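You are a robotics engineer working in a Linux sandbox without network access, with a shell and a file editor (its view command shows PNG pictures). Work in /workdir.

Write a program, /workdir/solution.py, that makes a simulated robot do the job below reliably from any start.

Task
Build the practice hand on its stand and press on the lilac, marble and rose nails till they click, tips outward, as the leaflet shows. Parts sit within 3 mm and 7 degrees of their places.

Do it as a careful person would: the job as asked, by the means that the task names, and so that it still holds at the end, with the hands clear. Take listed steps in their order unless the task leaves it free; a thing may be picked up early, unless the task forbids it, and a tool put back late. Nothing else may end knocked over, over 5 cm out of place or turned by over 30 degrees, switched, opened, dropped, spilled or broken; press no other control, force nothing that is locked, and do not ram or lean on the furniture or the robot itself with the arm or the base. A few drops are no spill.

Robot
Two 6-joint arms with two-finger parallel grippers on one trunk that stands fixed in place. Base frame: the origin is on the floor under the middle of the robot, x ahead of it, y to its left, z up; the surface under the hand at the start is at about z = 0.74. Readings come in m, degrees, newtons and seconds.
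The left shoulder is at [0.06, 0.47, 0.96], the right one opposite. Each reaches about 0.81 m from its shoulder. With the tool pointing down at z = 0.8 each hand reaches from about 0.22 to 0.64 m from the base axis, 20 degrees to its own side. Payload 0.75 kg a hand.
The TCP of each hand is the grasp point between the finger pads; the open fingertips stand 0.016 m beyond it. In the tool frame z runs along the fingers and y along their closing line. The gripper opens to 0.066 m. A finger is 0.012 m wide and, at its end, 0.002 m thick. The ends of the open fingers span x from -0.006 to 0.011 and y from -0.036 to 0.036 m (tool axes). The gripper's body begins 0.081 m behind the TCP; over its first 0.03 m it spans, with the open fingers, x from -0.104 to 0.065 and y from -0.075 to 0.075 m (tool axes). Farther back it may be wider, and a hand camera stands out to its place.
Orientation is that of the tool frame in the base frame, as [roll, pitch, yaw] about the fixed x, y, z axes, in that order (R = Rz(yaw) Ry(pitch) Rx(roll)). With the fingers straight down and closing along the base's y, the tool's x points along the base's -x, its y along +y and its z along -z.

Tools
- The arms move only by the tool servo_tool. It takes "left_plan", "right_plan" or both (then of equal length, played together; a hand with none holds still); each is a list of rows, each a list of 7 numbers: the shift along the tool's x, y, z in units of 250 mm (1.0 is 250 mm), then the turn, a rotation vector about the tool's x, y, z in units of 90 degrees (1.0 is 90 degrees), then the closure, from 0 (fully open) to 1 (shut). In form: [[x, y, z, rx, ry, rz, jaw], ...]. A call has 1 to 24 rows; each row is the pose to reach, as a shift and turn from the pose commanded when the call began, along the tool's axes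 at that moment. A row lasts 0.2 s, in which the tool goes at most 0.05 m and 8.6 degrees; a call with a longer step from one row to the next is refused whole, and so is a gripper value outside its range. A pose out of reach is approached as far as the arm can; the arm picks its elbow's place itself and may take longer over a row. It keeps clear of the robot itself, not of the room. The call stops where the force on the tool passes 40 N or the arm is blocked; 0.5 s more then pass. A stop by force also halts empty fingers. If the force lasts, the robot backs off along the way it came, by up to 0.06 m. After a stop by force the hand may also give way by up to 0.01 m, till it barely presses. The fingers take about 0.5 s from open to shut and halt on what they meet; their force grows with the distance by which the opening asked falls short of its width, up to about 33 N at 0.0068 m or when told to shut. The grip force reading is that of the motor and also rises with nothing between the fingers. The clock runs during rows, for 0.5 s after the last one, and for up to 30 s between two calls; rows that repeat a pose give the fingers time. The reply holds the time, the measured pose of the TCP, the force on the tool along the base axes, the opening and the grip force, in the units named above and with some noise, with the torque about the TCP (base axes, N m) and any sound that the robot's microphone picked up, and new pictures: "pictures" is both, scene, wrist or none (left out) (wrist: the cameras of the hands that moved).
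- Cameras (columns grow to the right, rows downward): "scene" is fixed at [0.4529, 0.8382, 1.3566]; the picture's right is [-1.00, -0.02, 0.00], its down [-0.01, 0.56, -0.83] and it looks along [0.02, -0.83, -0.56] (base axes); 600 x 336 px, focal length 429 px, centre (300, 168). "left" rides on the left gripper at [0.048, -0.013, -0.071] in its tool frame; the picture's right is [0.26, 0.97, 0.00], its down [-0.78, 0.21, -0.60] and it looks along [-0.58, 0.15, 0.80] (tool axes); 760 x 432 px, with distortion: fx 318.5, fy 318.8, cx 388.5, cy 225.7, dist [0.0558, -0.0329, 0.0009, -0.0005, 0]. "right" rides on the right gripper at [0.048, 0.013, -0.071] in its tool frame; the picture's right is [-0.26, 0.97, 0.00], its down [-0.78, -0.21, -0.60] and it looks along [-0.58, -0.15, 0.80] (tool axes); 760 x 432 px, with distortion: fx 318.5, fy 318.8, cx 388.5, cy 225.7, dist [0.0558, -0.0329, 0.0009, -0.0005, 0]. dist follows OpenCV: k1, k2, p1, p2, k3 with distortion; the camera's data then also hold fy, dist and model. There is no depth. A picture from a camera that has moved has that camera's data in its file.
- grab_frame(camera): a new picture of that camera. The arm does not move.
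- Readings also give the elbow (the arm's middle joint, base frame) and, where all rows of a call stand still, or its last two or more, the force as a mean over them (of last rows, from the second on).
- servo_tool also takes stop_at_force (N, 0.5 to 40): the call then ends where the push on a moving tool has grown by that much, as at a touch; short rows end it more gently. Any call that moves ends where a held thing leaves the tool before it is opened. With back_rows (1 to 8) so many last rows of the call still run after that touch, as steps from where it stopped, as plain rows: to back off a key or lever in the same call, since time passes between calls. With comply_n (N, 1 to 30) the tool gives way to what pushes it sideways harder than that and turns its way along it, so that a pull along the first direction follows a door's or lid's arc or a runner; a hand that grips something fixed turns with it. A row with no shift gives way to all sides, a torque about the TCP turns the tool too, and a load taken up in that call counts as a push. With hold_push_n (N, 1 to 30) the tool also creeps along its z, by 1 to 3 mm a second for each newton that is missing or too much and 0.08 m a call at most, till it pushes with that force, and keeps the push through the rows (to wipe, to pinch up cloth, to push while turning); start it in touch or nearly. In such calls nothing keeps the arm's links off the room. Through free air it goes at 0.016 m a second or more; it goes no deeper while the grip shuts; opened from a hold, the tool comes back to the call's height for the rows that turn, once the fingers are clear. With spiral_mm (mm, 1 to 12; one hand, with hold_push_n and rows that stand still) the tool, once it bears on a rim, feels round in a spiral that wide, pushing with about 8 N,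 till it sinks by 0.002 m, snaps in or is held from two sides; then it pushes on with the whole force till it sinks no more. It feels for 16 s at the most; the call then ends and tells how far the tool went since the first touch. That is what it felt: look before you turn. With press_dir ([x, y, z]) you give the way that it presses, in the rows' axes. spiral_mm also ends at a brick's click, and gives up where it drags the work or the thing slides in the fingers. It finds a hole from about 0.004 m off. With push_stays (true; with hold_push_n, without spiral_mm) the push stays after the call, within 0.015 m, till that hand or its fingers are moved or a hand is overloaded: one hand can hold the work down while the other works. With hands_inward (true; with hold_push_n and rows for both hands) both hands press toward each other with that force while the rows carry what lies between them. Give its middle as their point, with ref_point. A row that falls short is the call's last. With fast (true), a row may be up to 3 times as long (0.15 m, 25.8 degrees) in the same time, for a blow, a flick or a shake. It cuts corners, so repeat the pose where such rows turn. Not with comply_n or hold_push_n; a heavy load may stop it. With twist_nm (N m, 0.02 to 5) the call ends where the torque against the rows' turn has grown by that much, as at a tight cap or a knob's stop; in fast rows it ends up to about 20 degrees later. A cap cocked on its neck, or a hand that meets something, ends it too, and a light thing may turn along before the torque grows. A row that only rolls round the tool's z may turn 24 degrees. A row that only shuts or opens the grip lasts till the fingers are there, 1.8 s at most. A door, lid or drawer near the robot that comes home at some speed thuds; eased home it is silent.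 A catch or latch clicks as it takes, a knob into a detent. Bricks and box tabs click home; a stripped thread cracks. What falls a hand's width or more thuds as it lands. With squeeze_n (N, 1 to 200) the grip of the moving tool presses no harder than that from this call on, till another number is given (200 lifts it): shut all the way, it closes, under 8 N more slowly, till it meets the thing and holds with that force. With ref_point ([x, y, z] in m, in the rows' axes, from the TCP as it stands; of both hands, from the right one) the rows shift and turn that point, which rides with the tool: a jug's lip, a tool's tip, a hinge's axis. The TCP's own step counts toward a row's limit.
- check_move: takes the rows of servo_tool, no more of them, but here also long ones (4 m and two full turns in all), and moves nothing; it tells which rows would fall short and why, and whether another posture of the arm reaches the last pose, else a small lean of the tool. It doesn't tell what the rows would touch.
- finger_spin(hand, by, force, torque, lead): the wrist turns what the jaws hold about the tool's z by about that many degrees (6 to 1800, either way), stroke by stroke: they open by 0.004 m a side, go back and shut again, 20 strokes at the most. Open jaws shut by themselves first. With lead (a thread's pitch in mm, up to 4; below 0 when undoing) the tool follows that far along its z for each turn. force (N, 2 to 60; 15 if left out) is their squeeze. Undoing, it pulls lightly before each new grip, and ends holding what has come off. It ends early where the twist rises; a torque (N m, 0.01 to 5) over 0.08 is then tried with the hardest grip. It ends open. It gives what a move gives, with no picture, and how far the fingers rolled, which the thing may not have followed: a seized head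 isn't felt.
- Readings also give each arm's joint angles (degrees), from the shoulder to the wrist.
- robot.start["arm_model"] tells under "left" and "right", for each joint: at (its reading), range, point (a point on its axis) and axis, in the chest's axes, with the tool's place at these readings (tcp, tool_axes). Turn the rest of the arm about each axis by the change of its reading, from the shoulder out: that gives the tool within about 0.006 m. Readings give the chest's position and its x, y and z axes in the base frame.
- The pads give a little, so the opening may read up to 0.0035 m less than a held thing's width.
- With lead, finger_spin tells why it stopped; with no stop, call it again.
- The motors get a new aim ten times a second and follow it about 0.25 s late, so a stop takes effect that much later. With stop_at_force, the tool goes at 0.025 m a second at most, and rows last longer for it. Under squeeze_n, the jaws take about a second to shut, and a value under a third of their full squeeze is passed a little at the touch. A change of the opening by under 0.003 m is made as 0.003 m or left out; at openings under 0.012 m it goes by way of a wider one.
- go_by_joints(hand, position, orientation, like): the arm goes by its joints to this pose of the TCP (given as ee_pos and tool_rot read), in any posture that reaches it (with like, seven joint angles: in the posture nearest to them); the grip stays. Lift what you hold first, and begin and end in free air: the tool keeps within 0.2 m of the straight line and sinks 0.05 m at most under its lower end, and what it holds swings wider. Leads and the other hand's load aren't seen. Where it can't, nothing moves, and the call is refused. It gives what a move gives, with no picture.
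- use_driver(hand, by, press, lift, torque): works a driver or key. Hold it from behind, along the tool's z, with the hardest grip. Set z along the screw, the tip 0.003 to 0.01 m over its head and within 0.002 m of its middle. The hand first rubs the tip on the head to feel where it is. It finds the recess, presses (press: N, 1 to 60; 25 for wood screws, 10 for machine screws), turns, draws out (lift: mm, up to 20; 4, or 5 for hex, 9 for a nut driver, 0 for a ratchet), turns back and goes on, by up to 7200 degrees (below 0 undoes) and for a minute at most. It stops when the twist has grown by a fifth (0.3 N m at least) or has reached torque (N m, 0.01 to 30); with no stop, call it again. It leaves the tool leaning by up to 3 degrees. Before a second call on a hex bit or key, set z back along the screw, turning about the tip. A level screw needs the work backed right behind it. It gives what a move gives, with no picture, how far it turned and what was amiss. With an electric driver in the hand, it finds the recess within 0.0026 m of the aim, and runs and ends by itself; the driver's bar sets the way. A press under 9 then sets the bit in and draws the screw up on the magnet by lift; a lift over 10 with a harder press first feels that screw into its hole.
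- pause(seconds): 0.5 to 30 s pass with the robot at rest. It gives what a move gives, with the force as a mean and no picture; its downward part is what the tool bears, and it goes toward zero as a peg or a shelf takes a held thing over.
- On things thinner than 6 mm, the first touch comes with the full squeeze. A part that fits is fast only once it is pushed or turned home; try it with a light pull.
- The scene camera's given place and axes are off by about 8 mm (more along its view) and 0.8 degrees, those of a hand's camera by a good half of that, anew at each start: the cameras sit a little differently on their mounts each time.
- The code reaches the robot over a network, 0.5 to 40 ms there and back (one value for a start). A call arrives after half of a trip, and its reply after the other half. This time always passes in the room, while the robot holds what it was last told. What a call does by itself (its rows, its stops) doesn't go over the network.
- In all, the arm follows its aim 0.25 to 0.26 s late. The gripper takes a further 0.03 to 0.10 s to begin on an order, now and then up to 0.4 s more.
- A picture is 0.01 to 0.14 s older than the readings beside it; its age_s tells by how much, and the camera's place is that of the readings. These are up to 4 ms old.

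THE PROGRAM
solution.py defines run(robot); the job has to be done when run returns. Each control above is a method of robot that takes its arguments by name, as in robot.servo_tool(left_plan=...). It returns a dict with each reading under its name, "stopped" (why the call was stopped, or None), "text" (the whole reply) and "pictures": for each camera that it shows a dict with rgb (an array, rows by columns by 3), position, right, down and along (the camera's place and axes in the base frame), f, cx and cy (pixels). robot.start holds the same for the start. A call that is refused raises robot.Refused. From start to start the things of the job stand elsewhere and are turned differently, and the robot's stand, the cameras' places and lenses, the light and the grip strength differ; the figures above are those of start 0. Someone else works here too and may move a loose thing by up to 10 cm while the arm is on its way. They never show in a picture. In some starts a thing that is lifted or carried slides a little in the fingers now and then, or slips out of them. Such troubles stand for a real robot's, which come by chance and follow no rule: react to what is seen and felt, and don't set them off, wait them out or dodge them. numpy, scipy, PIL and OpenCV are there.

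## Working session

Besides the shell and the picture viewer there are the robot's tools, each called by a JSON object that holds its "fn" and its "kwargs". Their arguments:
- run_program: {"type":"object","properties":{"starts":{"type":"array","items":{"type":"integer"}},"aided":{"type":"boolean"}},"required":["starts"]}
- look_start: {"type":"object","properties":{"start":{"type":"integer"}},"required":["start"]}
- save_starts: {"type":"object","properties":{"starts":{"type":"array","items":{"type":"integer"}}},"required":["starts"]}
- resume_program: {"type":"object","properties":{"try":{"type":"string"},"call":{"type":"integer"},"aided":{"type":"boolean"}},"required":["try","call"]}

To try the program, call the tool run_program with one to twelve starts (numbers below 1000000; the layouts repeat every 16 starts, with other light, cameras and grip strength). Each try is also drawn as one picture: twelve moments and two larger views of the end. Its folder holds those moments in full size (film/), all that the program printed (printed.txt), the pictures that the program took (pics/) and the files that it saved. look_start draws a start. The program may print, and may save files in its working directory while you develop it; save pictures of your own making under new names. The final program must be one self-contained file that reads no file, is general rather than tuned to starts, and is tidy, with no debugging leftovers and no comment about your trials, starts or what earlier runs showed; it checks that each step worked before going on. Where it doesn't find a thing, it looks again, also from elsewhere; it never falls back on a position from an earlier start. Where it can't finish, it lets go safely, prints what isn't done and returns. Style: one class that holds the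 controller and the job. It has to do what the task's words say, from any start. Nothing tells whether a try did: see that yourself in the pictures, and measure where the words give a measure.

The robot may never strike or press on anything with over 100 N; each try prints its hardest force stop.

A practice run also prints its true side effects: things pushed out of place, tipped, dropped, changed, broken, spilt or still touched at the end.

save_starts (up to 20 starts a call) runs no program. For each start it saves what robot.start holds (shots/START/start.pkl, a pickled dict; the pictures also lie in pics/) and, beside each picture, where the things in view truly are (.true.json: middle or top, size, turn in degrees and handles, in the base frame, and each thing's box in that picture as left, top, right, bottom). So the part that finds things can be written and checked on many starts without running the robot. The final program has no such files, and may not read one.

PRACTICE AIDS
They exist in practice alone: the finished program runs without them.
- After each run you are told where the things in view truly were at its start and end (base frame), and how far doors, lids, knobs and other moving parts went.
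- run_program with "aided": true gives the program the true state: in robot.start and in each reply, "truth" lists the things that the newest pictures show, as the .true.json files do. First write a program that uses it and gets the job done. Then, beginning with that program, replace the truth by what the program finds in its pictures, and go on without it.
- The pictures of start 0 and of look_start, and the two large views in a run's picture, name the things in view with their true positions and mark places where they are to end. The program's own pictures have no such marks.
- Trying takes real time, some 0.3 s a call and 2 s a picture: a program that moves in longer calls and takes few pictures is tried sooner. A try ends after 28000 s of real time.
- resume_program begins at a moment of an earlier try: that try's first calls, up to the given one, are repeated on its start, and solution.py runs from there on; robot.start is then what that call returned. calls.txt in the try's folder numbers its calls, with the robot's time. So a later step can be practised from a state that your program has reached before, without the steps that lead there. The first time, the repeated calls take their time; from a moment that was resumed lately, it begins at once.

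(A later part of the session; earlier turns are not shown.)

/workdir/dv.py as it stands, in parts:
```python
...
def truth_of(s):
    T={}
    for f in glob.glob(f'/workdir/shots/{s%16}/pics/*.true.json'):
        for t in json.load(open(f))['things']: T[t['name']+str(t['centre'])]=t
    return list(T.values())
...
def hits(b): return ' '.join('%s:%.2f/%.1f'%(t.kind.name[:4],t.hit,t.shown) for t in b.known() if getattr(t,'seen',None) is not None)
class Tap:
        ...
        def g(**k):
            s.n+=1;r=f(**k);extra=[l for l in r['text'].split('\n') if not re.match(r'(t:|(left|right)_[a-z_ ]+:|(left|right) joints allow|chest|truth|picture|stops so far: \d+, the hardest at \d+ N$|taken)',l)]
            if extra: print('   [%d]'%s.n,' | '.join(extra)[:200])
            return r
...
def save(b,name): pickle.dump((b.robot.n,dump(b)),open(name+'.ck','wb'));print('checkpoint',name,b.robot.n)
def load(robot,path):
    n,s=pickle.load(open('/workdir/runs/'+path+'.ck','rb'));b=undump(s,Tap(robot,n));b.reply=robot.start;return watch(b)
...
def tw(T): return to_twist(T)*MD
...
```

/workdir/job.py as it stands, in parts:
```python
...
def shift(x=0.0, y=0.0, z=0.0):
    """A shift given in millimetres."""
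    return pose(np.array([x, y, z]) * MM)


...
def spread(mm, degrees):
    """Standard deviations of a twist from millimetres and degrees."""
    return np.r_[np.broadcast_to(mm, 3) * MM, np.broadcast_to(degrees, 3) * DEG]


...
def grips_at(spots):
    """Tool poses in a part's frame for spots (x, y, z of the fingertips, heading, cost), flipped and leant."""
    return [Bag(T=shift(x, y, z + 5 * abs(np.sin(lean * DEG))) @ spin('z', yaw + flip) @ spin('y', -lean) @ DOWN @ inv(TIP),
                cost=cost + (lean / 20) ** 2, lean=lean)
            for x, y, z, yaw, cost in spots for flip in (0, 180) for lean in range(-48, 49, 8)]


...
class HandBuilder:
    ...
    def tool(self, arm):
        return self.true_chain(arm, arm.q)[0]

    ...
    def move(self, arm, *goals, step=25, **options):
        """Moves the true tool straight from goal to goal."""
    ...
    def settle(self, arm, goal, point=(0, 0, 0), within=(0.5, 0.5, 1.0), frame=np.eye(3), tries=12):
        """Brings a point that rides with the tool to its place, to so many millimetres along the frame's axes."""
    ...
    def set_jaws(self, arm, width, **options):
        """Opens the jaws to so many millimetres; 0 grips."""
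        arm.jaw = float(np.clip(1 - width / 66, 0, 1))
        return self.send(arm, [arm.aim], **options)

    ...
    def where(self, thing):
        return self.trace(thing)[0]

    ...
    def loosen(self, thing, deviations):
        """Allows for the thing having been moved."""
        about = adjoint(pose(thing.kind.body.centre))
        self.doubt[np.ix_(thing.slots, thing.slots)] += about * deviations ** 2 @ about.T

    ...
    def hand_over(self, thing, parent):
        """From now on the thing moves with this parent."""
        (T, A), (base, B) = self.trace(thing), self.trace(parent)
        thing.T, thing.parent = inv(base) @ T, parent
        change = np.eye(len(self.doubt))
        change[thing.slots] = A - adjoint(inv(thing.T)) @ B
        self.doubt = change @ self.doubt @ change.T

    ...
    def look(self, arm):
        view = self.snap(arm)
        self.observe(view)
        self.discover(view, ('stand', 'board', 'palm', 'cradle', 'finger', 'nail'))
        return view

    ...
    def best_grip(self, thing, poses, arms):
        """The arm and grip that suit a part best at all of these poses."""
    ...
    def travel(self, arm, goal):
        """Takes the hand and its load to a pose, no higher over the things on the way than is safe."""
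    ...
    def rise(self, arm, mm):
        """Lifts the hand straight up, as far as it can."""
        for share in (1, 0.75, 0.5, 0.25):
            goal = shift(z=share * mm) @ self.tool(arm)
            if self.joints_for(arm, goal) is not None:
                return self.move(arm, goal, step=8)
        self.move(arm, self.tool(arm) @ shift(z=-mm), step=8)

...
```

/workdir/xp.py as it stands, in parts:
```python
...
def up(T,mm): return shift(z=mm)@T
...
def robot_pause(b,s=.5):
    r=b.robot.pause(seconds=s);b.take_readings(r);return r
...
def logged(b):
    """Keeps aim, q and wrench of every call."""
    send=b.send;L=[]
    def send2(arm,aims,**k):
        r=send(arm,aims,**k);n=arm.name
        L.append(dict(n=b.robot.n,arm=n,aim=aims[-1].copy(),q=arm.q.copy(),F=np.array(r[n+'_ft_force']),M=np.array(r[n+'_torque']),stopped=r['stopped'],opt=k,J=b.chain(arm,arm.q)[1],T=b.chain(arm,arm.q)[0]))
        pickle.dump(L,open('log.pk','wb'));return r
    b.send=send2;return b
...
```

```bash
cd /workdir && cat src/f_plan.py src/g_handle.py xp.py solution.py
```

```text
    # ------------------------------------------------------------ planning

    def room(self, points, obstacles):
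        """Least distance (mm) of points from the things among the obstacles."""
        least = 0.1
        for body, T in obstacles:
            near = points[norm(points - apply(T, body.centre), axis=1) < body.radius + 0.02]
            if len(near):
                least = min(least, distance_to(body, apply(inv(T), near)))
        return least / MM

    def obstacles(self, *ignored):
        return [(thing.kind.body, self.where(thing)) for thing in self.known() if not any(thing is one for one in ignored)]

    def strain(self, arm, tool, width, obstacles, own=()):
        """How awkward a tool pose is, with jaws so wide; infinite where it is out of reach or meets something."""
        reach = norm(tool[:3, 3] - 0.2 * tool[:3, 2] - arm.points[1])
        if reach > REACH or reach < 0.2:
            return np.inf
        housing, jaws = apply(tool, HOUSING), apply(tool, jaw_points(width))
        housing_room = min(self.room(housing, [*obstacles, *own]), (housing[:, 2].min() - TABLE) / MM - 20)
        jaw_room = self.room(jaws, obstacles)
        if housing_room < 2 or jaw_room < -1.5:
            return np.inf
        q = self.joints_for(arm, tool)
        if q is None:
            return np.inf
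        leaflet = max(self.where(self.stand)[0, 3] + 0.12, tool[0, 3] + 0.02) + 0.25 * (housing[:, 2] - TABLE)
        margins = np.minimum(q - arm.limits[:, 0], arm.limits[:, 1] - q) / DEG
        return (max(0, reach - 0.55) / 0.02) ** 2 + (max(0, 15 - housing_room) / 6) ** 2 + max(0, 2 - jaw_room) ** 2 + \
            (max(0, (housing[:, 0] - leaflet).max()) / 0.01) ** 2 + np.sum((np.maximum(0, 20 - margins) / 10) ** 2) + \
            (max(0, 30 - q[4] / DEG) / 10) ** 2

    def best_grip(self, thing, poses, arms):
        """The arm and grip that suit a part best at all of these poses."""
        obstacles, kind = self.obstacles(thing), thing.kind
        best = Bag(cost=np.inf)
        for grip, arm in product(kind.grips, arms):
            cost = grip.cost
            for T in poses:
                if cost < best.cost:
                    cost += self.strain(arm, T @ grip.T, min(kind.width + 6, 66), obstacles, [(kind.body, T)])
            if cost < best.cost and all(self.joints_for(arm, shift(z=45) @ T @ grip.T) is not None for T in poses):
                best = Bag(cost=cost, arm=arm, T=grip.T, lean=grip.lean)
        return best
    # ------------------------------------------------------------ handling

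    def travel(self, arm, goal):
        """Takes the hand and its load to a pose, no higher over the things on the way than is safe."""
        start, ends = self.tool(arm), (arm.q, self.joints_for(arm, goal))
        if ends[1] is None:
            raise Setback('out of reach')
        points = np.vstack([HOUSING, jaw_points(arm.width / MM)[::3]])
        if arm.load:
            points = np.vstack([points, apply(arm.load.T, arm.load.kind.body.points)])
        obstacles = self.obstacles(arm.load)
        way = [start] + [self.true_chain(arm, q)[0] for q in self.straight(arm, *ends, 12)]
        lowest = np.array([apply(T, points)[:, 2].min() for T in way])
        for height in TABLE + np.arange(20, 130, 10) * MM:
            raised = [shift(z=max(height - low, 0) / MM) @ T for T, low in zip(way, lowest)]
            if all(self.room(apply(T, points), obstacles) > 12 for T in raised):
                break
        path = [arm.q]
        for T in [*raised[:-1:3], raised[-1], goal]:
            q = self.joints_for(arm, T, path[-1])
            if q is not None and np.abs(q - path[-1]).max() > 0.05 * DEG:
                path += self.straight(arm, path[-1], q, 30)
        self.drive(arm, path[1:] + [ends[1]])

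    def rise(self, arm, mm):
        """Lifts the hand straight up, as far as it can."""
        for share in (1, 0.75, 0.5, 0.25):
            goal = shift(z=share * mm) @ self.tool(arm)
            if self.joints_for(arm, goal) is not None:
                return self.move(arm, goal, step=8)
        self.move(arm, self.tool(arm) @ shift(z=-mm), step=8)

    def park(self, arm):
        self.travel(arm, pose((0.31, 0.36 * arm.side, 0.95)) @ DOWN)
"""Experiment helpers"""
from dv import *
TIP=shift(3,0,16)
def grasp(x,y,z,yaw,pitch=0): return shift(x,y,z+5*abs(np.sin(pitch*DEG)))@spin('z',yaw)@spin('y',-pitch)@DOWN@inv(TIP)
def up(T,mm): return shift(z=mm)@T
def park(b,a): b.move(a,up(b.tool(a),max(0,(0.9-b.tool(a)[2,3])*1e3)),pose((0.33,0.34*a.side,0.98))@DOWN)
def survey(b):
    park(b,b.left)
    for arm in (b.right,b.left):
        s=arm.side;y=0.22 if s>0 else -0.2
        for k,(x,yy,d,yaw,pitch) in enumerate(((0.44,y,.30,0,-20),(0.54,y,.28,0,-10),(0.45,y+.06*s,.26,-75*s,-15),(0.47,y-.05*s,.26,60*s,-10),(0.48,0.04,.26,-45*s,5 if s>0 else 15))):
            b.set_jaws(arm,20 if k==1 else 66)
            b.move(arm,b.viewpoint(arm,(x,yy,0.745),d,yaw,pitch));v=b.snap(arm);b.calibrate_camera(v);b.observe(v);b.discover(v,('stand','board','palm','cradle','finger','nail'))
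        park(b,arm)
    for t in b.known():
        if t.kind.group not in('stand','board'): b.rest(t)
def pick(b,arm,t,G,**k):
    b.set_jaws(arm,66)
    b.move(arm,up(b.where(t)@G,90));b.look(arm);b.rest(t)
    b.move(arm,up(b.where(t)@G,35));b.look(arm);b.rest(t);print('pre',hits(b))
    b.set_jaws(arm,min(66,t.kind.width+12))
    T=b.where(t)@G;b.settle(arm,up(T,20),within=(1,1,2));b.move(arm,up(T,2),step=5);b.settle(arm,T,within=(.7,.7,.8))
    print('at grasp',tw(inv(b.where(t)@G)@b.tool(arm)));b.set_jaws(arm,0,**k);r=robot_pause(b);print('width',arm.width,r[arm.name+'_finger_force'])
    b.hand_over(t,arm);b.loosen(t,spread(1.5,3));T0=t.T.copy();b.move(arm,up(b.tool(arm),30),step=8);b.look(arm);print('in hand',hits(b),tw(inv(T0)@t.T),'vs plan',tw(G@t.T),'sd',np.sqrt(np.diag(b.doubt)[t.slots])*MD)
def robot_pause(b,s=.5):
    r=b.robot.pause(seconds=s);b.take_readings(r);return r
def state(b,arm,t,goal,tag=''):
    r=b.reply;print(tag,b.robot.n,tw(inv(b.where(b.stand)@goal)@b.where(t)),'F',np.array(r[arm.name+'_ft_force']),'w',arm.width)
def truth(b,t):
    tr=b.robot.grab_frame(camera='left').get('truth',[])
    S=[x for x in tr if x['name']=='hand stand']
    for x in tr:
        if S and x['name']==NAMES.get(t.kind.name,t.kind.name):
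            print('   truth',S[0]['centre'],S[0]['yaw'],x['name'],apply(inv(pose(S[0]['centre'][:2]+[.74])@spin('z',S[0]['yaw'])),x['centre'])*1e3,x['yaw']-S[0]['yaw'],x['tilt'])
def underside(b,t):
    a=b.left;r=b.right
    T=pose((0.42,0.08,0.95))@spin('z',-90)@spin('y',-65)@DOWN
    b.move(a,up(b.tool(a),60),T);c=apply(b.where(t),t.kind.body.centre)
    for yaw,pitch in ((90,70),(70,75),(110,65)):
        b.move(r,b.viewpoint(r,c,.17,yaw,pitch));b.snap(r)
    b.move(r,pose((0.33,-0.34,0.98))@DOWN)
def logged(b):
    """Keeps aim, q and wrench of every call."""
    send=b.send;L=[]
    def send2(arm,aims,**k):
        r=send(arm,aims,**k);n=arm.name
        L.append(dict(n=b.robot.n,arm=n,aim=aims[-1].copy(),q=arm.q.copy(),F=np.array(r[n+'_ft_force']),M=np.array(r[n+'_torque']),stopped=r['stopped'],opt=k,J=b.chain(arm,arm.q)[1],T=b.chain(arm,arm.q)[0]))
        pickle.dump(L,open('log.pk','wb'));return r
    b.send=send2;return b
STIFF=np.array([3,3.3,6.6,.4,1.0,.14])/DEG
def push(b,arm,t,goal,axis,forces,lead=1.5,ref=None,point=(0,0,0),gain=.7,K=STIFF,keep=False):
    """goal: part pose in ref frame; axis: push direction in the goal frame."""
    ref=ref or b.stand;G=b.where(ref)@goal;d=G[:3,:3]@axis;was=0;total=np.zeros(6);q0=arm.q.copy()
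    for f in forces:
        P=b.where(t);left=(G[:3,3]-P[:3,3])@d
        q=b.joints_for(arm,pose(-d*left)@G@inv(t.T),arm.q);T,J=b.true_chain(arm,arm.q);r=apply(P,point)-T[:3,3]
        ahead=solve(J,np.r_[d*min(lead*MM,max(left,0)),0,0,0]) if f==0 else 0
        step=(q-arm.q)*gain+ahead;extra=J.T@np.r_[d,np.cross(r,d)]*(f-was)/K;was=f
        way=np.where(np.abs(step)>.05*DEG,np.sign(step),0);half=b.dead_band(arm,arm.q)[1]*way*(1 if f==0 else .5);a0=arm.aim
        rep=b.send(arm,[a0+(step+extra)*k/3+half for k in (1,2,3,3,3)]+[a0+step+extra]);total+=step+extra
        print('f%d'%f,b.robot.n,tw(inv(G)@b.where(t)),'F',np.array(rep[arm.name+'_ft_force']),'e',(total-(arm.q-q0))/DEG)
        if rep['stopped']: return rep
        if 'click' in rep['text']: break
    if keep: return total-(arm.q-q0)
    b.send(arm,[arm.aim-(total-(arm.q-q0))*k/4 for k in (1,2,3,4)]);arm.aim=arm.q+b.dead_band(arm,arm.q)[0]
    print('relaxed',b.robot.n,tw(inv(G)@b.where(t)),'F',np.array(b.reply[arm.name+'_ft_force']))
    return rep
def release(b,arm,t,parent,lift=60,extra=10):
    b.set_jaws(arm,min(66,arm.width*1e3+extra));b.hand_over(t,parent);b.loosen(t,spread(.5,1));T=b.tool(arm);b.move(arm,T@shift(z=-lift/3),T@shift(z=-lift),step=8)
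def over(b,a,t,goal,axis,gaps,ref=None,point=(0,0,0),rise=40):
    ref=ref or b.stand;T=lambda h:b.where(ref)@goal@shift(*(-h*axis))@inv(t.T);pt=apply(t.T,point)
    H=b.tool(a);top=max(H[2,3],T(gaps[0])[2,3]+rise*MM);A=H.copy();A[2,3]=top;B=T(gaps[0]);B[2,3]=top
    b.move(a,A,B);b.look(a)
    for h in gaps:
        b.move(a,T(h),step=6);b.look(a);state(b,a,t,goal,'gap%d'%h)
    b.settle(a,T(h),pt,within=(.5,.5,.5));b.look(a);b.settle(a,T(h),pt,within=(.5,.5,.5));state(b,a,t,goal,'above')
def pick(b,arm,t,G,**k):
    b.set_jaws(arm,66)
    b.travel(arm,up(b.where(t)@G,45));b.loosen(t,spread(2,2));b.look(arm);b.rest(t)
    b.move(arm,up(b.where(t)@G,22),step=8);b.look(arm);b.rest(t);print('pre',hits(b))
    b.set_jaws(arm,min(66,t.kind.width+10))
    T=b.where(t)@G;b.settle(arm,up(T,14),within=(1,1,2));b.move(arm,up(T,2),step=5);b.settle(arm,T,within=(.7,.7,.6))
    print('at grasp',b.robot.n,tw(inv(b.where(t)@G)@b.tool(arm)));b.set_jaws(arm,0,**k);r=robot_pause(b);print('width',arm.width,r[arm.name+'_finger_force'])
    b.hand_over(t,arm);arm.load=t;b.loosen(t,spread(1.5,3));T0=t.T.copy();b.rise(arm,15);b.look(arm);print('in hand',hits(b),tw(inv(T0)@t.T),'vs plan',tw(G@t.T),'sd',np.sqrt(np.diag(b.doubt)[t.slots])*MD)
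def release(b,arm,t,parent,lift=40,extra=8):
    b.set_jaws(arm,min(66,arm.width*1e3+extra));b.hand_over(t,parent);arm.load=None;b.loosen(t,spread(.5,1));b.rise(arm,lift)
def over(b,a,t,goal,offsets,ref=None,point=(0,0,0),within=(.5,.5,.5)):
    ref=ref or b.stand;T=lambda h:b.where(ref)@goal@shift(*h)@inv(t.T);pt=apply(t.T,point)
    for k,h in enumerate(offsets):
        b.move(a,T(h),step=6) if k else b.travel(a,T(h))
        b.loosen(t,spread(.5,1));b.look(a);state(b,a,t,goal,'gap '+hits(b))
    b.settle(a,T(h),pt,within=within);b.look(a);b.settle(a,T(h),pt,within=within);state(b,a,t,goal,'above')
def poke(b,arm,t,spot,forces,keep=False):
    """Presses on a spot of a part with shut jaws."""
    P=b.where(t)@shift(*spot);best=None
    for yaw in range(0,360,15):
        for ln in range(0,50,8):
            T=pose(P[:3,3])@spin('z',yaw)@spin('y',-ln)@DOWN@inv(shift(3+(5 if ln else 0),0,16));O=b.tool(b.left if arm is b.right else b.right);c=(ln/15)**2+b.strain(arm,up(T,3),0,b.obstacles()+[(HAND,O)])+max(0,40-min(b.room(apply(up(T,h),np.vstack([HOUSING,HOUSING-[0,0,.08]])),[(HAND,O)]) for h in (0,25)))
            if b.joints_for(arm,up(T,40)) is not None and(best is None or c<best[0]): best=c,T,yaw,ln
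    _,T,yaw,ln=best;print('poke',yaw,ln,best[0]);b.set_jaws(arm,0,squeeze_n=5);b.travel(arm,up(T,25));b.move(arm,up(T,6),step=5);b.settle(arm,up(T,5),within=(1,1,1))
    tip=Bag(T=shift(3+(5 if ln else 0),0,16),parent=arm,slots=t.slots);G=up(T,-5)@tip.T
    r=push(b,arm,tip,inv(b.where(b.stand))@G,G[:3,:3].T@[0,0,-1.],forces,lead=2,keep=keep)
    if keep: return r
    b.rise(arm,40);b.set_jaws(arm,66,squeeze_n=200);return r
def fg(a): return shift(0,22.9,12)@spin('z',a)@shift(y=-88.3)
Y=np.array([0,1.,0]);Z=np.array([0,0,-1.])
HAND=shape((box((-104,65),(-75,75),(-81,-200)),DARK),(np.vstack([jaw_points(20)*1e3,box((-33,63),(-40,40),(-81,))]),DARK))
import sys; sys.path.insert(0,'/workdir')
from xp import *
def run(robot):
    b=logged(load(robot,'026_start15/above'));f=get(b,LONG);palm=get(b,PALM);a=b.right;l=b.left
    t=get(b,MARBLE);goal=shift(0,-84.5+6.5,3.5)
    e=poke(b,l,palm,(0,-15,25),[0,0,0,8,16,22],keep=True);b.e=e;b.loosen(b.stand,spread((1,1,0),(0,0,.5)));b.look(a);print(hits(b))
    T=b.where(f)@up(goal,2)@inv(t.T);b.settle(a,T,t.T[:3,3]);save(b,'holding')
    r=push(b,a,t,goal,Z,[0]*2+[2,4,6,8,10,12,14,17,20],lead=1.5,ref=f,gain=.5);b.loosen(t,spread(1,2));b.look(a);truth(b,t);truth(b,f);save(b,'pressed')
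```

```bash
cd /workdir && cat dv.py show.py an24.py an18.py; ls runs shots; ls runs/027_start15 | head -30
```

```text
"""Dev helpers on top of job.py"""
import sys,pickle,time,glob,json,re
sys.path.insert(0,'/workdir')
from job import *
import job
np.set_printoptions(precision=1,suppress=True,linewidth=170)
MD=np.array([1000]*3+[57.3]*3)
NAMES={'stand':'hand stand','cradle bar':'purple cradle bar','palm':'practice palm','long finger':'long practice finger','medium finger':'medium practice finger','short finger':'short practice finger','thumb':'practice thumb'}
def truth_of(s):
    T={}
    for f in glob.glob(f'/workdir/shots/{s%16}/pics/*.true.json'):
        for t in json.load(open(f))['things']: T[t['name']+str(t['centre'])]=t
    return list(T.values())
def compare(b,truth):
    o=[]
    for t in b.things:
        if t.T is None: o.append(t.kind.name+' LOST');continue
        T=b.where(t);c=apply(T,t.kind.body.centre);c_=[x for x in truth if x['name']==NAMES.get(t.kind.name,t.kind.name)]
        if not c_: continue
        x=min(c_,key=lambda x:norm(c-x['centre']));d=(c-x['centre'])*1e3;per=180 if t.kind.group=='board' else 360
        o.append('%s %.0f,%.0f,%.0f|%.0f|t%.0f/%d'%(t.kind.name[:6],*d,(heading(T)-x['yaw']+per/2)%per-per/2,np.degrees(np.arccos(T[2,2])),x['tilt']))
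    return '  '.join(o)
def overlay(b,view,sc=1,crop=None,gap=2.5,tag=''):
    cam=b.trace_camera(view.arm)[0];scene=b.scene(cam,b.known())
    im=np.clip(view.rgb,0,255).astype(np.uint8);x0,y0,x1,y1=crop or (0,0,760,432)
    im=cv2.warpAffine(im,np.array([[1/sc,0,x0+.5/sc-.5],[0,1/sc,y0+.5/sc-.5]]),(int((x1-x0)*sc),int((y1-y0)*sc)),flags=cv2.INTER_CUBIC|cv2.WARP_INVERSE_MAP)
    jaws=b.jaws_in(cam,JAWS,[view.arm])
    for k,(body,T) in enumerate(scene[4:]+jaws):
        n=len(scene)-4;r=outline(view,body,T,scene if k<n else jaws,gap/min(sc,1.5)*1.3)
        col=(0,255,255) if k>=n else (0,255,0) if getattr(b.known()[k],'seen',None) is not False else (255,0,0)
        for q in np.round((r.pixels-[x0,y0]+.5)*sc-.5).astype(int):
            if 0<=q[0]<im.shape[1] and 0<=q[1]<im.shape[0]: im[q[1]:q[1]+1+(sc>2),q[0]:q[0]+1+(sc>2)]=col
    im=np.ascontiguousarray(im[::-1,::-1]);cv2.putText(im,tag,(3,12),0,.45,(255,255,0),1,cv2.LINE_AA);return im
def grid(ims,n,fn='/workdir/v/a.png'):
    ims=list(ims)
    while len(ims)%n: ims.append(np.zeros_like(ims[0]))
    cv2.imwrite(fn,np.vstack([np.hstack(ims[i:i+n]) for i in range(0,len(ims),n)])[...,::-1])
def hits(b): return ' '.join('%s:%.2f/%.1f'%(t.kind.name[:4],t.hit,t.shown) for t in b.known() if getattr(t,'seen',None) is not None)
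class Tap:
    """Counts calls, keeps pictures."""
    def __init__(s,robot,n=0): s.r=robot;s.start=robot.start;s.Refused=robot.Refused;s.n=n
    def __getattr__(s,name):
        f=getattr(s.r,name)
        def g(**k):
            s.n+=1;r=f(**k);extra=[l for l in r['text'].split('\n') if not re.match(r'(t:|(left|right)_[a-z_ ]+:|(left|right) joints allow|chest|truth|picture|stops so far: \d+, the hardest at \d+ N$|taken)',l)]
            if extra: print('   [%d]'%s.n,' | '.join(extra)[:200])
            return r
        return g
def dump(b): 
    d={k:v for k,v in b.__dict__.items() if k not in('robot','reply') and not callable(v)}
    kinds=[t.kind for t in b.things]
    for t in b.things: t.kind=None
    s=pickle.dumps(d)
    for t,k in zip(b.things,kinds): t.kind=k
    return s
def undump(s,robot=None):
    b=HandBuilder.__new__(HandBuilder);b.__dict__.update(pickle.loads(s));b.robot=robot
    for t,k in zip(b.things,KINDS): t.kind=k
    return b
def save(b,name): pickle.dump((b.robot.n,dump(b)),open(name+'.ck','wb'));print('checkpoint',name,b.robot.n)
def load(robot,path):
    n,s=pickle.load(open('/workdir/runs/'+path+'.ck','rb'));b=undump(s,Tap(robot,n));b.reply=robot.start;return watch(b)
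def watch(b):
    """Saves each picture with the state before it, for replay."""
    snap=b.snap
    def snap2(arm):
        v=snap(arm);v.n=b.robot.n;pickle.dump((dump(b),arm.name,b.reply['pictures'][arm.name],b.reply.get('truth')),open('s%04d.pkl'%v.n,'wb'));return v
    b.snap=snap2;return b
def replay(path):
    s,h,p,tr=pickle.load(open(path,'rb'));b=undump(s);arm=getattr(b,h);v=develop(p,arm.tint);v.arm=arm;v.truth=tr;return b,v
def tw(T): return to_twist(T)*MD
def sd(b,A): return np.sqrt(np.diag(A@b.doubt@A.T))*MD
def get(b,kind,k=0): return [t for t in b.things if t.kind is kind][k]
from dv import *
# show.py run scale cols crop|- n...   overlays after observing
run=glob.glob('/workdir/runs/'+sys.argv[1]+'*')[0];sc=float(sys.argv[2]);crop=None if sys.argv[4]=='-' else tuple(map(int,sys.argv[4].split(',')));ims=[]
F=sorted(glob.glob(run+'/s*.pkl'));num=lambda f:int(f[-8:-4]);raw='raw' in sys.argv;sel=[]
for a in sys.argv[5:]:
    if a=='raw': continue
    x,_,y=a.partition('-');sel+=[f for f in F if int(x)<=num(f)<=int(y or x)]
for f in sel:
    b,v=replay(f)
    if raw:
        for t in b.things: t.T=None
    else: b.observe(v);print(num(f),hits(b))
    ims.append(overlay(b,v,sc,crop,tag=str(num(f))))
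grid(ims,int(sys.argv[3]))
from dv import *
b=undump(pickle.load(open('runs/012_start15/survey.ck','rb'))[1])
for a in b.arms: a.errors[:]=0
P=shift(-10.3,28.3,24)
def fg(a): return P@shift(0,22.9,12)@spin('z',a)@shift(y=-88.3)
TH=P@shift(47.3,-18.6,12)@spin('z',52)
FS=[fg(7),fg(21),fg(-7),fg(-21),TH];kinds=[LONG,MEDIUM,MEDIUM,SHORT,THUMB]
NG=[F@shift(0,-k.length+6.5,3.5) for F,k in zip(FS,kinds)]
goals=[shift(-10,-68.45,9.1),P,*FS,NG[0],NG[2],NG[1],NG[3],NG[4]]
def setup(s):
    T=[x for x in truth_of(s) if 'nail' not in x['name']];used=[];B=[x for x in T if x['name']=='finger board'][0]['centre']
    T+=[dict(name=n+' nail',centre=[B[0]-.073,B[1]+.08-.04*k,.7605],yaw=-90) for k,n in enumerate(('marble','lilac','rose','marble','lilac'))]
    for t in b.things:
        c=[x for x in T if x['name']==NAMES.get(t.kind.name,t.kind.name) and not any(x is u for u in used)]
        if not c: t.T=None;print('missing',t.kind.name);continue
        x=c[0];used.append(x);t.parent=None;t.T=pose(x['centre'])@spin('z',x['yaw'])@pose(-t.kind.body.centre)
        if t.kind.group in('board','stand'): t.T[2,3]=.74
if __name__=='__main__':
  for s in range(16):
    setup(s);o=[];t0=time.time()
    for t,g in zip(b.things[3:],goals):
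        if t.T is None: continue
        G=b.where(b.stand)@g;d=b.best_grip(t,[b.where(t),G],b.arms)
        if d.cost<np.inf: o.append('%s%d:%.0f'%(d.arm.name[0].upper(),d.lean,d.cost))
        else:
            p=b.best_grip(t,[b.where(t)],b.arms);q=b.best_grip(t,[G],b.arms)
            o.append('('+'>'.join('%s%d:%.0f'%(x.arm.name[0],x.lean,x.cost) if x.cost<np.inf else 'XX' for x in (p,q))+')')
        t.T=g;t.parent=b.stand
    print(s,' '.join(o),'%.0fs'%(time.time()-t0))
from dv import *
f=sys.argv[1];L=[l for l in pickle.load(open(f+'/log.pkl','rb')) if l[0]!='D'];tr=truth_of(int(f.split('start')[1]))
b=HandBuilder(Bag(start=L[0][2]));ims=[]
for i,(n,k,r) in enumerate(L):
    if i==0 or not r.get('pictures'): continue
    t=time.time();b.take_readings(r);h,p=list(r['pictures'].items())[0];arm=getattr(b,h);arm.tint=arm.tint or camera_tint(p['rgb']);v=develop(p,arm.tint);v.arm=arm
    b.calibrate_camera(v);b.observe(v);t1=time.time();b.discover(v,('stand','board','palm','cradle','finger','nail'))
    print(i,h[0],'%.1f %.1f'%(t1-t,time.time()-t1),hits(b));ims.append(overlay(b,v,.66))
print(compare(b,tr))
for a in b.arms: print(np.degrees(a.errors[:6]),a.errors[6:12]*MD,a.errors[12:15]*57,a.errors[21:]*MD)
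grid(ims[:9],3)
runs:
002_start3
003_start12
004_start3
005_start15
006_start15
007_start15
008_start15
009_start18
009_start28
010_start28
011_start28
012_start15
013_start15
014_start15
015_start15
016_start15
017_start15
018_start15
019_start15
020_start15
021_start15
022_start15
023_start15
024_start15
025_start15
026_start15
027_start15

shots:
0
1
10
11
12
13
14
15
2
3
4
5
6
7
8
9
calls.txt
film
film.png
holding.ck
log.pk
pics
pressed.ck
printed.txt
s0271.pkl
s0296.pkl
solution.py
```

View /workdir/start0/pics/000_scene.png

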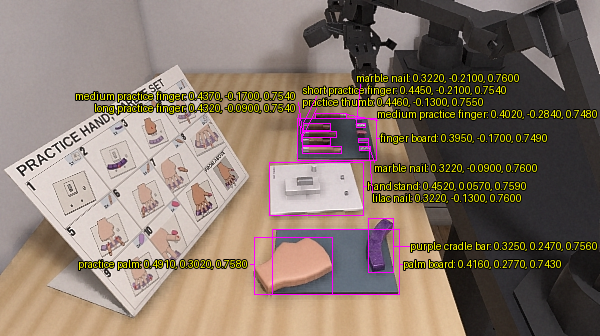

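View /workdir/runs/027_start15/film.png

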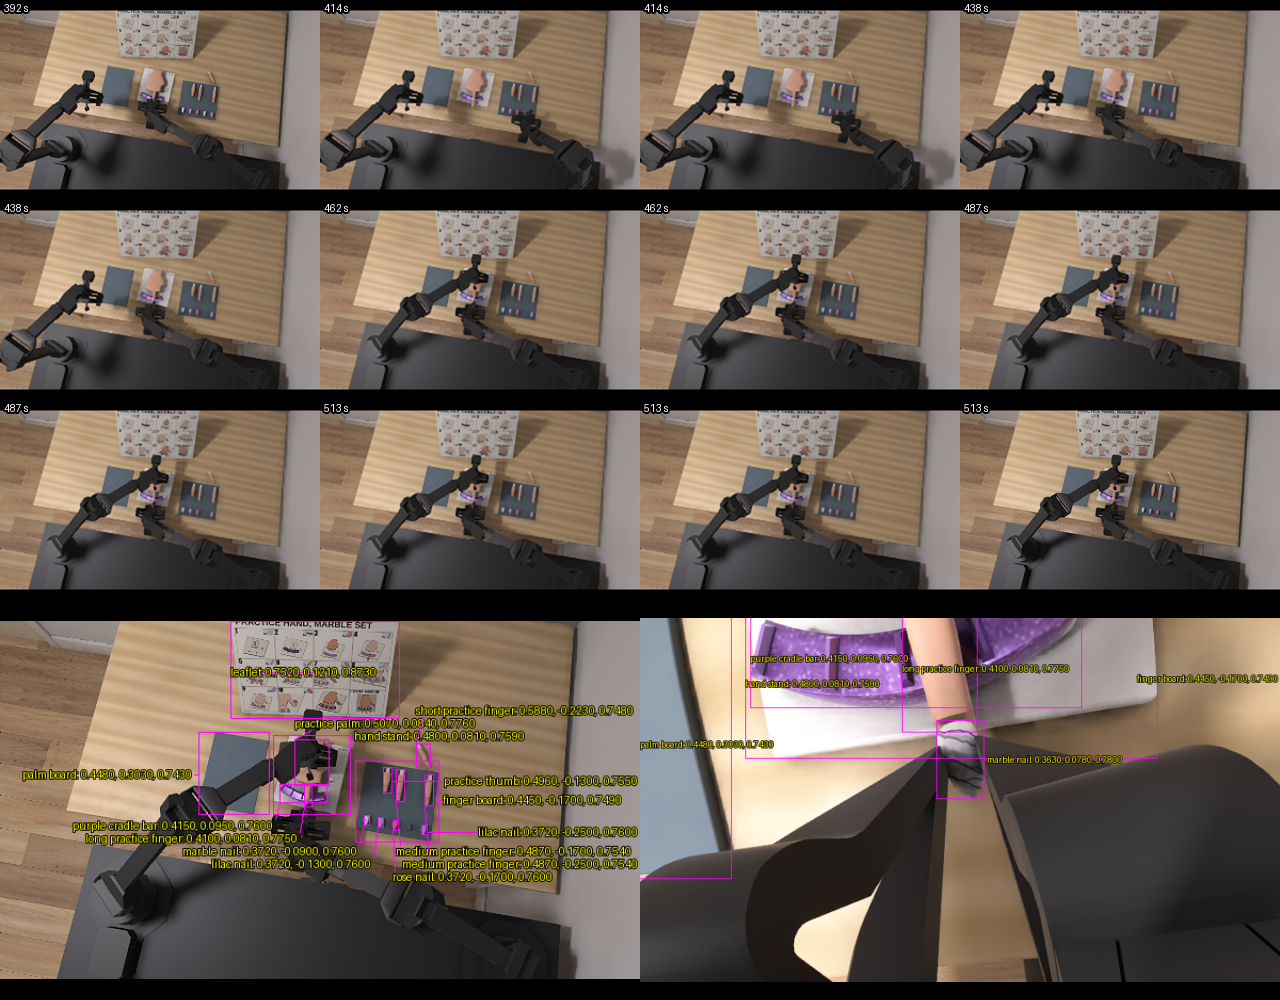

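```bash
cd /workdir && cat runs/027_start15/printed.txt | cut -c1-200; python3 - <<'P'
from dv import *
for s in range(16):
    T=truth_of(s)
    print(s,' '.join('%s(%d,%d,%d|%d%s)'%(''.join(w[:3] for w in x['name'].replace('practice ','').split()),x['centre'][0]*1e3,x['centre'][1]*1e3,x['centre'][2]*1e3-740,x['yaw'],'|t%d'%x['tilt'] if x['tilt']>1 else '') for x in T if 'nail' not in x['name']))
P
time python3 an24.py
```

```text
poke 0 8 0.8945485193236524
f0 265 [-0.5  0.6 -6.8  0.   0.   0.1] F [-7.1  7.4 -1.2] e [-0.   0.  -0.4 -0.   0.4  0. ]
f0 266 [-2.1 -1.5 -6.5  0.4 -0.2 -0.3] F [ 6.9 -6.4  1. ] e [-0.   0.  -0.1 -0.1  0.4 -0.3]
f0 267 [-1.2 -0.4 -6.5  0.1 -0.1  0.1] F [-9.   7.9 -1.3] e [-0.   0.2 -0.1 -0.1  0.3 -0.1]
f8 268 [-0.6 -0.8 -6.5  0.2  0.  -0. ] F [0.5 0.1 8.4] e [-0.   1.6  0.3  0.   0.4 -0.1]
f16 269 [-0.6 -0.8 -6.4  0.2  0.  -0. ] F [-4.6  3.2 14.7] e [-0.   3.   0.6  0.1  0.6 -0.1]
f22 270 [-0.7 -0.7 -6.4  0.2  0.   0. ] F [ 3.4 -3.  22.7] e [-0.1  4.1  0.8  0.2  0.8 -0. ]
stan:0.81/0.2 crad:0.78/0.7 long:0.85/0.4 marb:0.64/0.6
checkpoint holding 283
f0 284 [-0.6 -0.7  0.9  0.3 -0.2  0.3] F [-1.2 12.5  3.8] e [-0.2 -0.1  0.2  0.4 -0.2  0. ]
f0 285 [-1.3 -0.4  2.9 -0.1  0.3 -0.1] F [-1.4  6.2  0.3] e [-0.2  0.   0.6  0.  -0.5  0.1]
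f2 286 [-0.1 -0.5  0.9 -0.1  0.1  0.3] F [-5.7 -7.3  4.2] e [-0.1  0.6 -0.   0.5  0.2  0.2]
f4 287 [-0.1 -0.4  0.9 -0.3  0.1 -0.3] F [-2.7  0.6  5.7] e [-0.1  0.7  0.7  0.7 -0.3  0.2]
f6 288 [ 0.4 -0.9  0.8 -0.7  0.3 -0.3] F [ -5.6 -11.9   6. ] e [ 0.   1.4  0.5  0.6 -0.1  0.2]
f8 289 [-0.2 -0.5  0.2 -0.4  0.2 -0.1] F [-1.5  7.2 11. ] e [ 0.   1.6  0.7  1.  -0.   0.3]
f10 290 [ 0.5 -0.6  0.3 -0.3  0.2 -0.4] F [-1.9  2.9 10.8] e [ 0.   2.1  0.6  1.4 -0.  -0.1]
f12 291 [ 0.3 -0.5 -0.  -0.3  0.2 -0.2] F [-3.7 -7.5 13.4] e [0.1 2.6 0.6 1.8 0.2 0. ]
f14 292 [-0.2 -0.5 -0.2 -0.5  0.1 -0.4] F [-3.6 -0.3 18.7] e [ 0.1  2.7  1.4  1.8 -0.3  0.2]
   [293] heard: snap
f17 293 [-0.1 -1.  -1.1 -0.8  0.4 -0.6] F [-4.7 -8.6 18.9] e [ 0.2  3.3  1.4  2.  -0.1  0. ]
f20 294 [-0.1 -1.1 -1.4 -0.5  0.5 -0.3] F [-3.4 -7.7 24.4] e [ 0.2  4.1  1.1  2.5  0.4 -0.2]
relaxed 295 [-0.7 -1.2 -0.5 -0.2  0.5 -0.1] F [-1.5 12.7  3.1]
   truth [0.48, 0.081, 0.759] -93.0 marble nail [176.4 -98.9  20. ] 3.0 0
   truth [0.48, 0.081, 0.759] -93.0 marble nail [   9.1 -116.7   40. ] 7.0 3
   truth [0.48, 0.081, 0.759] -93.0 long practice finger [  3.7 -69.9  35. ] 7.0 1
checkpoint pressed 298
0 hansta(452,57,19|-85) purcrabar(325,247,16|74) pal(491,302,18|-57) lonfin(432,-90,14|-90) thu(446,-130,15|-90) medfin(437,-170,14|-90) shofin(445,-210,14|-90) medfin(402,-284,8|91) finboa(395,-170,9|-90) palboa(416,277,3|-89)
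1 hansta(483,49,19|-92) purcrabar(336,300,15|-45|t5) pal(515,258,18|-154) lonfin(585,-119,8|170) thu(496,-130,15|-90) medfin(487,-170,14|-90) shofin(495,-210,14|-90) medfin(470,-302,8|121) finboa(445,-170,9|-90) palboa(460,275,3|-90)
2 hansta(550,71,19|-92) purcrabar(384,280,13|-105|t8) pal(539,275,18|76) lonfin(517,-45,8|148|t90) thu(546,-130,15|-90) medfin(537,-170,14|-90) shofin(652,-221,8|4) medfin(524,-209,14|-77) finboa(495,-170,9|-90) palboa(520,303,3|-108)
3 hansta(476,68,19|-87) purcrabar(286,204,14|105|t12) pal(493,277,18|-16) lonfin(432,-90,14|-90) thu(446,-130,15|-90) medfin(437,-170,14|-90) shofin(449,-211,14|77) medfin(433,-299,9|-53|t3) finboa(395,-170,9|-90) palboa(410,275,3|-90) lea(708,40,133|-91)
4 hansta(533,52,19|-87) purcrabar(383,266,14|125|t5) pal(591,284,18|144) lonfin(501,-70,14|-90) thu(546,-130,15|-90) medfin(627,-169,9|83|t2) shofin(545,-210,14|-90) medfin(540,-302,8|-118) finboa(495,-170,9|-90) palboa(511,281,3|-87)
5 hansta(472,54,19|-84) purcrabar(317,277,16|-96) pal(453,288,18|59) lonfin(398,-89,14|-88) thu(532,-145,9|133) medfin(437,-170,14|-90) shofin(445,-210,14|-90) medfin(396,-266,14|-113) palboa(394,269,3|-96) finboa(395,-170,9|-90) lea(748,85,133|-105)
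6 hansta(487,4,19|-88) purcrabar(325,189,15|63|t6) pal(485,228,18|16) lonfin(482,-140,14|-90) thu(496,-180,15|-90) medfin(487,-220,14|-90) shofin(495,-260,14|-90) medfin(457,-320,14|-88) finboa(445,-220,9|-90) palboa(449,218,3|-90)
7 hansta(456,76,19|-84) purcrabar(347,280,16|-87) pal(491,284,18|-37) lonfin(364,-120,14|173) thu(499,-67,14|107|t14) medfin(437,-170,14|-90) shofin(445,-210,14|-90) medfin(434,-310,10|-162|t6) palboa(425,283,3|-87) finboa(395,-170,9|-90) lea(748,166,133|-80)
8 hansta(479,49,19|-87) purcrabar(317,262,16|88) pal(465,234,18|90) lonfin(535,-164,8|-146) thu(446,-130,15|-90) medfin(437,-170,14|-90) shofin(445,-210,14|-90) medfin(412,-292,12|49|t9) finboa(395,-170,9|-90) palboa(427,248,3|-89)
9 hansta(499,11,19|-82) purcrabar(334,222,16|-131) pal(502,222,18|3) lonfin(482,-140,14|-90) thu(496,-180,15|-90) medfin(580,-246,8|31) shofin(495,-260,14|-90) medfin(487,-300,14|-90) finboa(445,-220,9|-90) palboa(425,225,3|-97)
10 hansta(443,72,19|-90) purcrabar(283,195,14|81|t8) pal(467,246,18|2) lonfin(409,-76,14|-110) thu(446,-130,15|-90) medfin(440,-172,14|93) shofin(445,-210,14|-90) medfin(437,-250,14|-90) finboa(395,-170,9|-90) palboa(410,275,3|-90) lea(741,114,133|-98)
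11 hansta(519,12,19|-95) purcrabar(327,221,16|72) pal(487,257,18|125) lonfin(583,-231,8|-30) thu(473,-125,15|-72) medfin(487,-220,14|-90) shofin(495,-260,14|-90) medfin(461,-340,11|-125|t11) finboa(445,-220,9|-90) palboa(413,238,3|-81)
12 hansta(522,18,19|86) purcrabar(352,161,16|8) pal(508,237,18|-86) lonfin(411,-179,14|-1) thu(541,-145,15|-123) medfin(487,-220,14|-90) shofin(495,-260,14|-90) medfin(442,-357,8|71) palboa(441,219,3|-87) finboa(445,-220,9|-90)
13 hansta(488,0,19|-94) purcrabar(349,245,16|-165|t5) pal(516,219,18|4) lonfin(482,-140,14|-90) thu(496,-180,15|-90) medfin(444,-234,14|-118) shofin(581,-290,8|37) medfin(467,-316,14|-96) finboa(445,-220,9|-90) palboa(465,251,3|-88)
14 hansta(509,3,19|-85) purcrabar(326,150,15|72|t4) pal(484,202,18|-149) lonfin(482,-140,14|-90) thu(447,-200,15|-126) medfin(580,-190,8|178) shofin(495,-260,14|-90) medfin(487,-300,14|-90) palboa(438,224,3|-105) finboa(445,-220,9|-90)
15 hansta(479,81,19|-93) purcrabar(370,303,16|-90) pal(482,302,18|-90) lonfin(482,-90,14|-90) thu(496,-130,15|-90) medfin(487,-170,14|-90) shofin(588,-223,8|-57) medfin(487,-250,14|-90) finboa(445,-170,9|-90) palboa(448,303,3|-90) lea(752,121,133|-82)
0 L0:0 L-24:2 R-24:2 R-16:1 (XX>l0:0) (r0:0>l0:0) R16:1 R-8:1 R-32:6 R8:0 (r0:0>l0:0) R16:1 2s
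1 L0:0 L-32:4 (r-32:9>l0:0) R-16:1 (r0:0>l0:0) (r0:0>l0:0) R16:1 R-24:2 (r0:0>l0:0) R-8:0 (r0:0>l0:0) R16:1 2s
2 L-8:0 (l0:0>l-40:8) (r24:2>l-16:1) R-32:4 (r0:0>l-8:0) (XX>l8:0) R32:4 R40:7 (r0:0>l0:0) R-24:2 (r0:0>l0:0) R32:3 2s
3 L0:0 L-24:2 R-32:3 R-16:1 (r0:0>l0:0) (r0:0>l0:0) R24:1 R-24:2 (r0:0>l0:0) R-8:1 (r0:0>l0:0) R16:1 2s
4 L-8:0 (l0:0>l-40:9) R-32:5 (r-24:3>r-24:2) (r0:0>l-8:0) (r0:0>l0:0) R32:3 R-24:2 (r0:0>l0:0) R-16:1 (r0:0>l0:0) R24:2 2s
5 L0:0 L-32:3 R-24:2 R-16:1 R-32:9 (r0:0>l0:0) (r24:2>r16:1) R-16:1 R-32:6 R-8:0 (r0:0>l0:0) R16:1 2s
6 L-8:0 (l0:0>XX) R-16:1 R-8:0 R-16:5 (r0:0>l0:0) R16:1 R8:0 R-16:3 R0:0 (r0:0>l0:0) R8:0 2s
7 L0:0 L-16:1 R-24:3 R-16:1 (r0:0>l0:0) (r0:0>l0:0) (r-16:1>r24:1) R-16:1 R40:10 R-8:0 (r0:0>l0:0) R16:1 2s
8 L0:0 L-32:4 R-24:4 R-16:1 R40:13 (r0:0>l0:0) R16:1 R-16:1 R-32:8 R-8:0 (r0:0>l0:0) R16:1 2s
9 L-8:1 (l0:0>XX) R-16:1 R8:17 R-24:4 (r0:0>l8:0) R16:1 R8:0 R-16:2 R0:0 (r0:0>l0:0) R16:1 2s
10 L0:0 L-16:1 R-32:3 R-16:1 (r0:0>l0:0) (r0:0>l0:0) R16:1 R-24:2 (r0:0>l0:0) R-8:0 (r0:0>l0:0) R16:1 2s
11 L-16:1 (l0:0>XX) R-24:3 R-16:1 (r0:0>l-8:0) (r0:0>l8:0) R16:1 R-16:1 (r0:0>l0:0) R-8:0 (r0:0>l0:0) R16:1 2s
12 (l0:0>r40:12) L8:5 (r0:0>XX) (r0:0>XX) (r0:0>XX) (r0:0>XX) (r-16:1>XX) (r0:0>XX) (r0:0>XX) (r0:0>XX) (r0:0>XX) (r0:0>XX) 3s
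13 L-8:0 (l0:0>XX) R-16:1 R-8:0 R-32:7 (r-24:4>l8:0) R8:0 R-8:0 R-32:5 R0:0 (r0:0>l0:0) R8:0 2s
14 L-16:1 (l0:0>XX) R-16:1 (r-16:2>r-8:0) R-24:5 (r0:0>l-8:0) R16:1 R-8:0 R-16:3 R0:0 (r0:0>l0:0) R16:1 2s
15 L0:0 L-24:3 R-32:9 R-24:2 (r0:0>l0:0) (r-24:3>l0:0) R24:2 R-32:5 (r0:0>l0:0) R-16:1 (r0:0>l0:0) R24:1 2s
real	0m31.237s
user	0m31.055s
sys	0m0.036s
```

```bash
cd /workdir && cat > solution.py <<'P'
import sys; sys.path.insert(0,'/workdir')
from xp import *
def run(robot):
    b=logged(load(robot,'012_start15/survey'));s=b.stand
    for a in b.arms: a.load=None
    STAND.grips=sorted(grips_at([(-10,21,27,90,0),(-10,21,27,0,0)]),key=lambda g:g.cost);STAND.width=36
    S=b.where(s);G=shift(x=-85)@S
    p=b.best_grip(s,[S,G],b.arms);print(p.arm.name,p.lean,p.cost,tw(p.T));a=p.arm
    b.set_jaws(a,66);b.travel(a,up(S@p.T,40));b.look(a);b.move(a,up(b.where(s)@p.T,18),step=8);b.look(a);print(hits(b))
    T=b.where(s)@p.T;b.settle(a,up(T,16),within=(1,1,2));b.move(a,up(T,1),step=5);b.settle(a,T,within=(1,1,1));b.set_jaws(a,0);robot_pause(b);print('w',a.width)
    b.hand_over(s,a);save(b,'key')
    for k in range(1,5):
        b.move(a,shift(x=-85*k/4)@T,step=5);b.loosen(s,spread(1,2));b.look(a);print(k,tw(inv(S)@b.where(s)),b.reply[a.name+'_ft_force'],hits(b))
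    print('lift')
    for k in range(3):
        b.move(a,up(b.tool(a),6),step=3);r=robot_pause(b);print(tw(inv(S)@b.where(s)),r[a.name+'_ft_force'])
    b.loosen(s,spread(1,4));b.look(a);print(tw(inv(S)@b.where(s)),hits(b))
    b.move(a,shift(x=-85)@T,step=3);b.set_jaws(a,66);b.hand_over(s,None);b.rise(a,40);b.look(a)
P
python3 show.py 024 1 2 - 184-200 >/dev/null; ls runs/024_start15
```

```text
above.ck
calls.txt
film
film.png
held.ck
in.ck
log.pk
pics
pressed.ck
printed.txt
s0187.pkl
s0189.pkl
s0202.pkl
s0204.pkl
s0206.pkl
s0208.pkl
s0211.pkl
s0224.pkl
s0232.pkl
solution.py
```

{"fn": "resume_program", "kwargs": {"try": "012_start15", "call": 34}}

```text
start 15: the program ran to its end; ended at 138 s after 36 calls; force stops 0; side effects: none; picture: runs/028_start15/film.png
truly, at the start (base frame, m): hand stand middle [0.479, 0.081, 0.759], turned -93.0 degrees; purple cradle bar middle [0.37, 0.303, 0.756], turned -90.0 degrees; practice palm middle [0.482, 0.302, 0.758], turned -90.0 degrees; long practice finger middle [0.482, -0.09, 0.754], turned -90.0 degrees; practice thumb middle [0.496, -0.13, 0.755], turned -90.0 degrees; medium practice finger middle [0.487, -0.17, 0.754], turned -90.0 degrees; short practice finger middle [0.588, -0.223, 0.748], turned -57.0 degrees; medium practice finger middle [0.487, -0.25, 0.754], turned -90.0 degrees; marble nail middle [0.372, -0.09, 0.76], turned -90.0 degrees; lilac nail middle [0.372, -0.13, 0.76], turned -90.0 degrees; rose nail middle [0.372, -0.17, 0.76], turned -90.0 degrees; marble nail middle [0.372, -0.21, 0.76], turned -90.0 degrees; lilac nail middle [0.372, -0.25, 0.76], turned -90.0 degrees; finger board middle [0.445, -0.17, 0.749], turned -90.0 degrees; palm board middle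 [0.448, 0.303, 0.743], turned -90.0 degrees; leaflet middle [0.752, 0.121, 0.873], turned -82.0 degrees
truly, at the end (base frame, m): hand stand middle [0.398, 0.08, 0.759], turned -93.0 degrees; purple cradle bar middle [0.37, 0.303, 0.756], turned -90.0 degrees; practice palm middle [0.482, 0.302, 0.758], turned -90.0 degrees; long practice finger middle [0.482, -0.09, 0.754], turned -90.0 degrees; practice thumb middle [0.496, -0.13, 0.755], turned -90.0 degrees; medium practice finger middle [0.487, -0.17, 0.754], turned -90.0 degrees; short practice finger middle [0.588, -0.223, 0.748], turned -57.0 degrees; medium practice finger middle [0.487, -0.25, 0.754], turned -90.0 degrees; marble nail middle [0.372, -0.09, 0.76], turned -90.0 degrees; lilac nail middle [0.372, -0.13, 0.76], turned -90.0 degrees; rose nail middle [0.372, -0.17, 0.76], turned -90.0 degrees; marble nail middle [0.372, -0.21, 0.76], turned -90.0 degrees; lilac nail middle [0.372, -0.25, 0.76], turned -90.0 degrees; palm board middle [0.448, 0.303, 0.743], turned -90.0 degrees; finger board middle [0.445, -0.17, 0.749], turned -90.0 degrees; leaflet middle [0.752, 0.121, 0.873], turned -82.0 degrees
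left -8 0.611079359130393 [ -10.    15.8   43.1 -123.1 -123.1   -8.6]
stan:0.69/0.6 long:0.83/0.5
w 0.0139
checkpoint key 51
1 [ -5.1 -15.7   0.1   0.2  -0.8   1. ] [6.8, -1.4, 0.3] stan:0.76/0.4 long:0.57/0.2
2 [ -0.1 -38.6   0.3   0.2  -0.8   1. ] [12.6, -5.9, -1.0] stan:0.76/0.4 long:0.68/0.1
3 [  3.4 -63.9   0.4   0.2  -0.9   0.3] [9.7, -1.6, 0.4] stan:0.74/0.4 marb:0.69/0.4
4 [  5.1 -85.    0.5   0.2  -0.8  -0.1] [12.5, -5.8, 0.4] stan:0.74/0.4 marb:0.73/0.7
lift
[  8.5 -94.5   0.9  -1.1  -0.6  -0.2] [-0.9, 2.5, -6.7]
[  7.3 -96.4   1.6  -1.5  -0.1  -0.3] [-1.1, 2.4, -7.8]
[  6.7 -98.6   3.1  -1.9   0.4  -0.3] [3.2, -3.6, -10.8]
[  6.8 -97.5   2.7  -0.1   0.1  -0.1] stan:0.74/0.4 fing:0.34/0.0 marb:0.67/0.4
```

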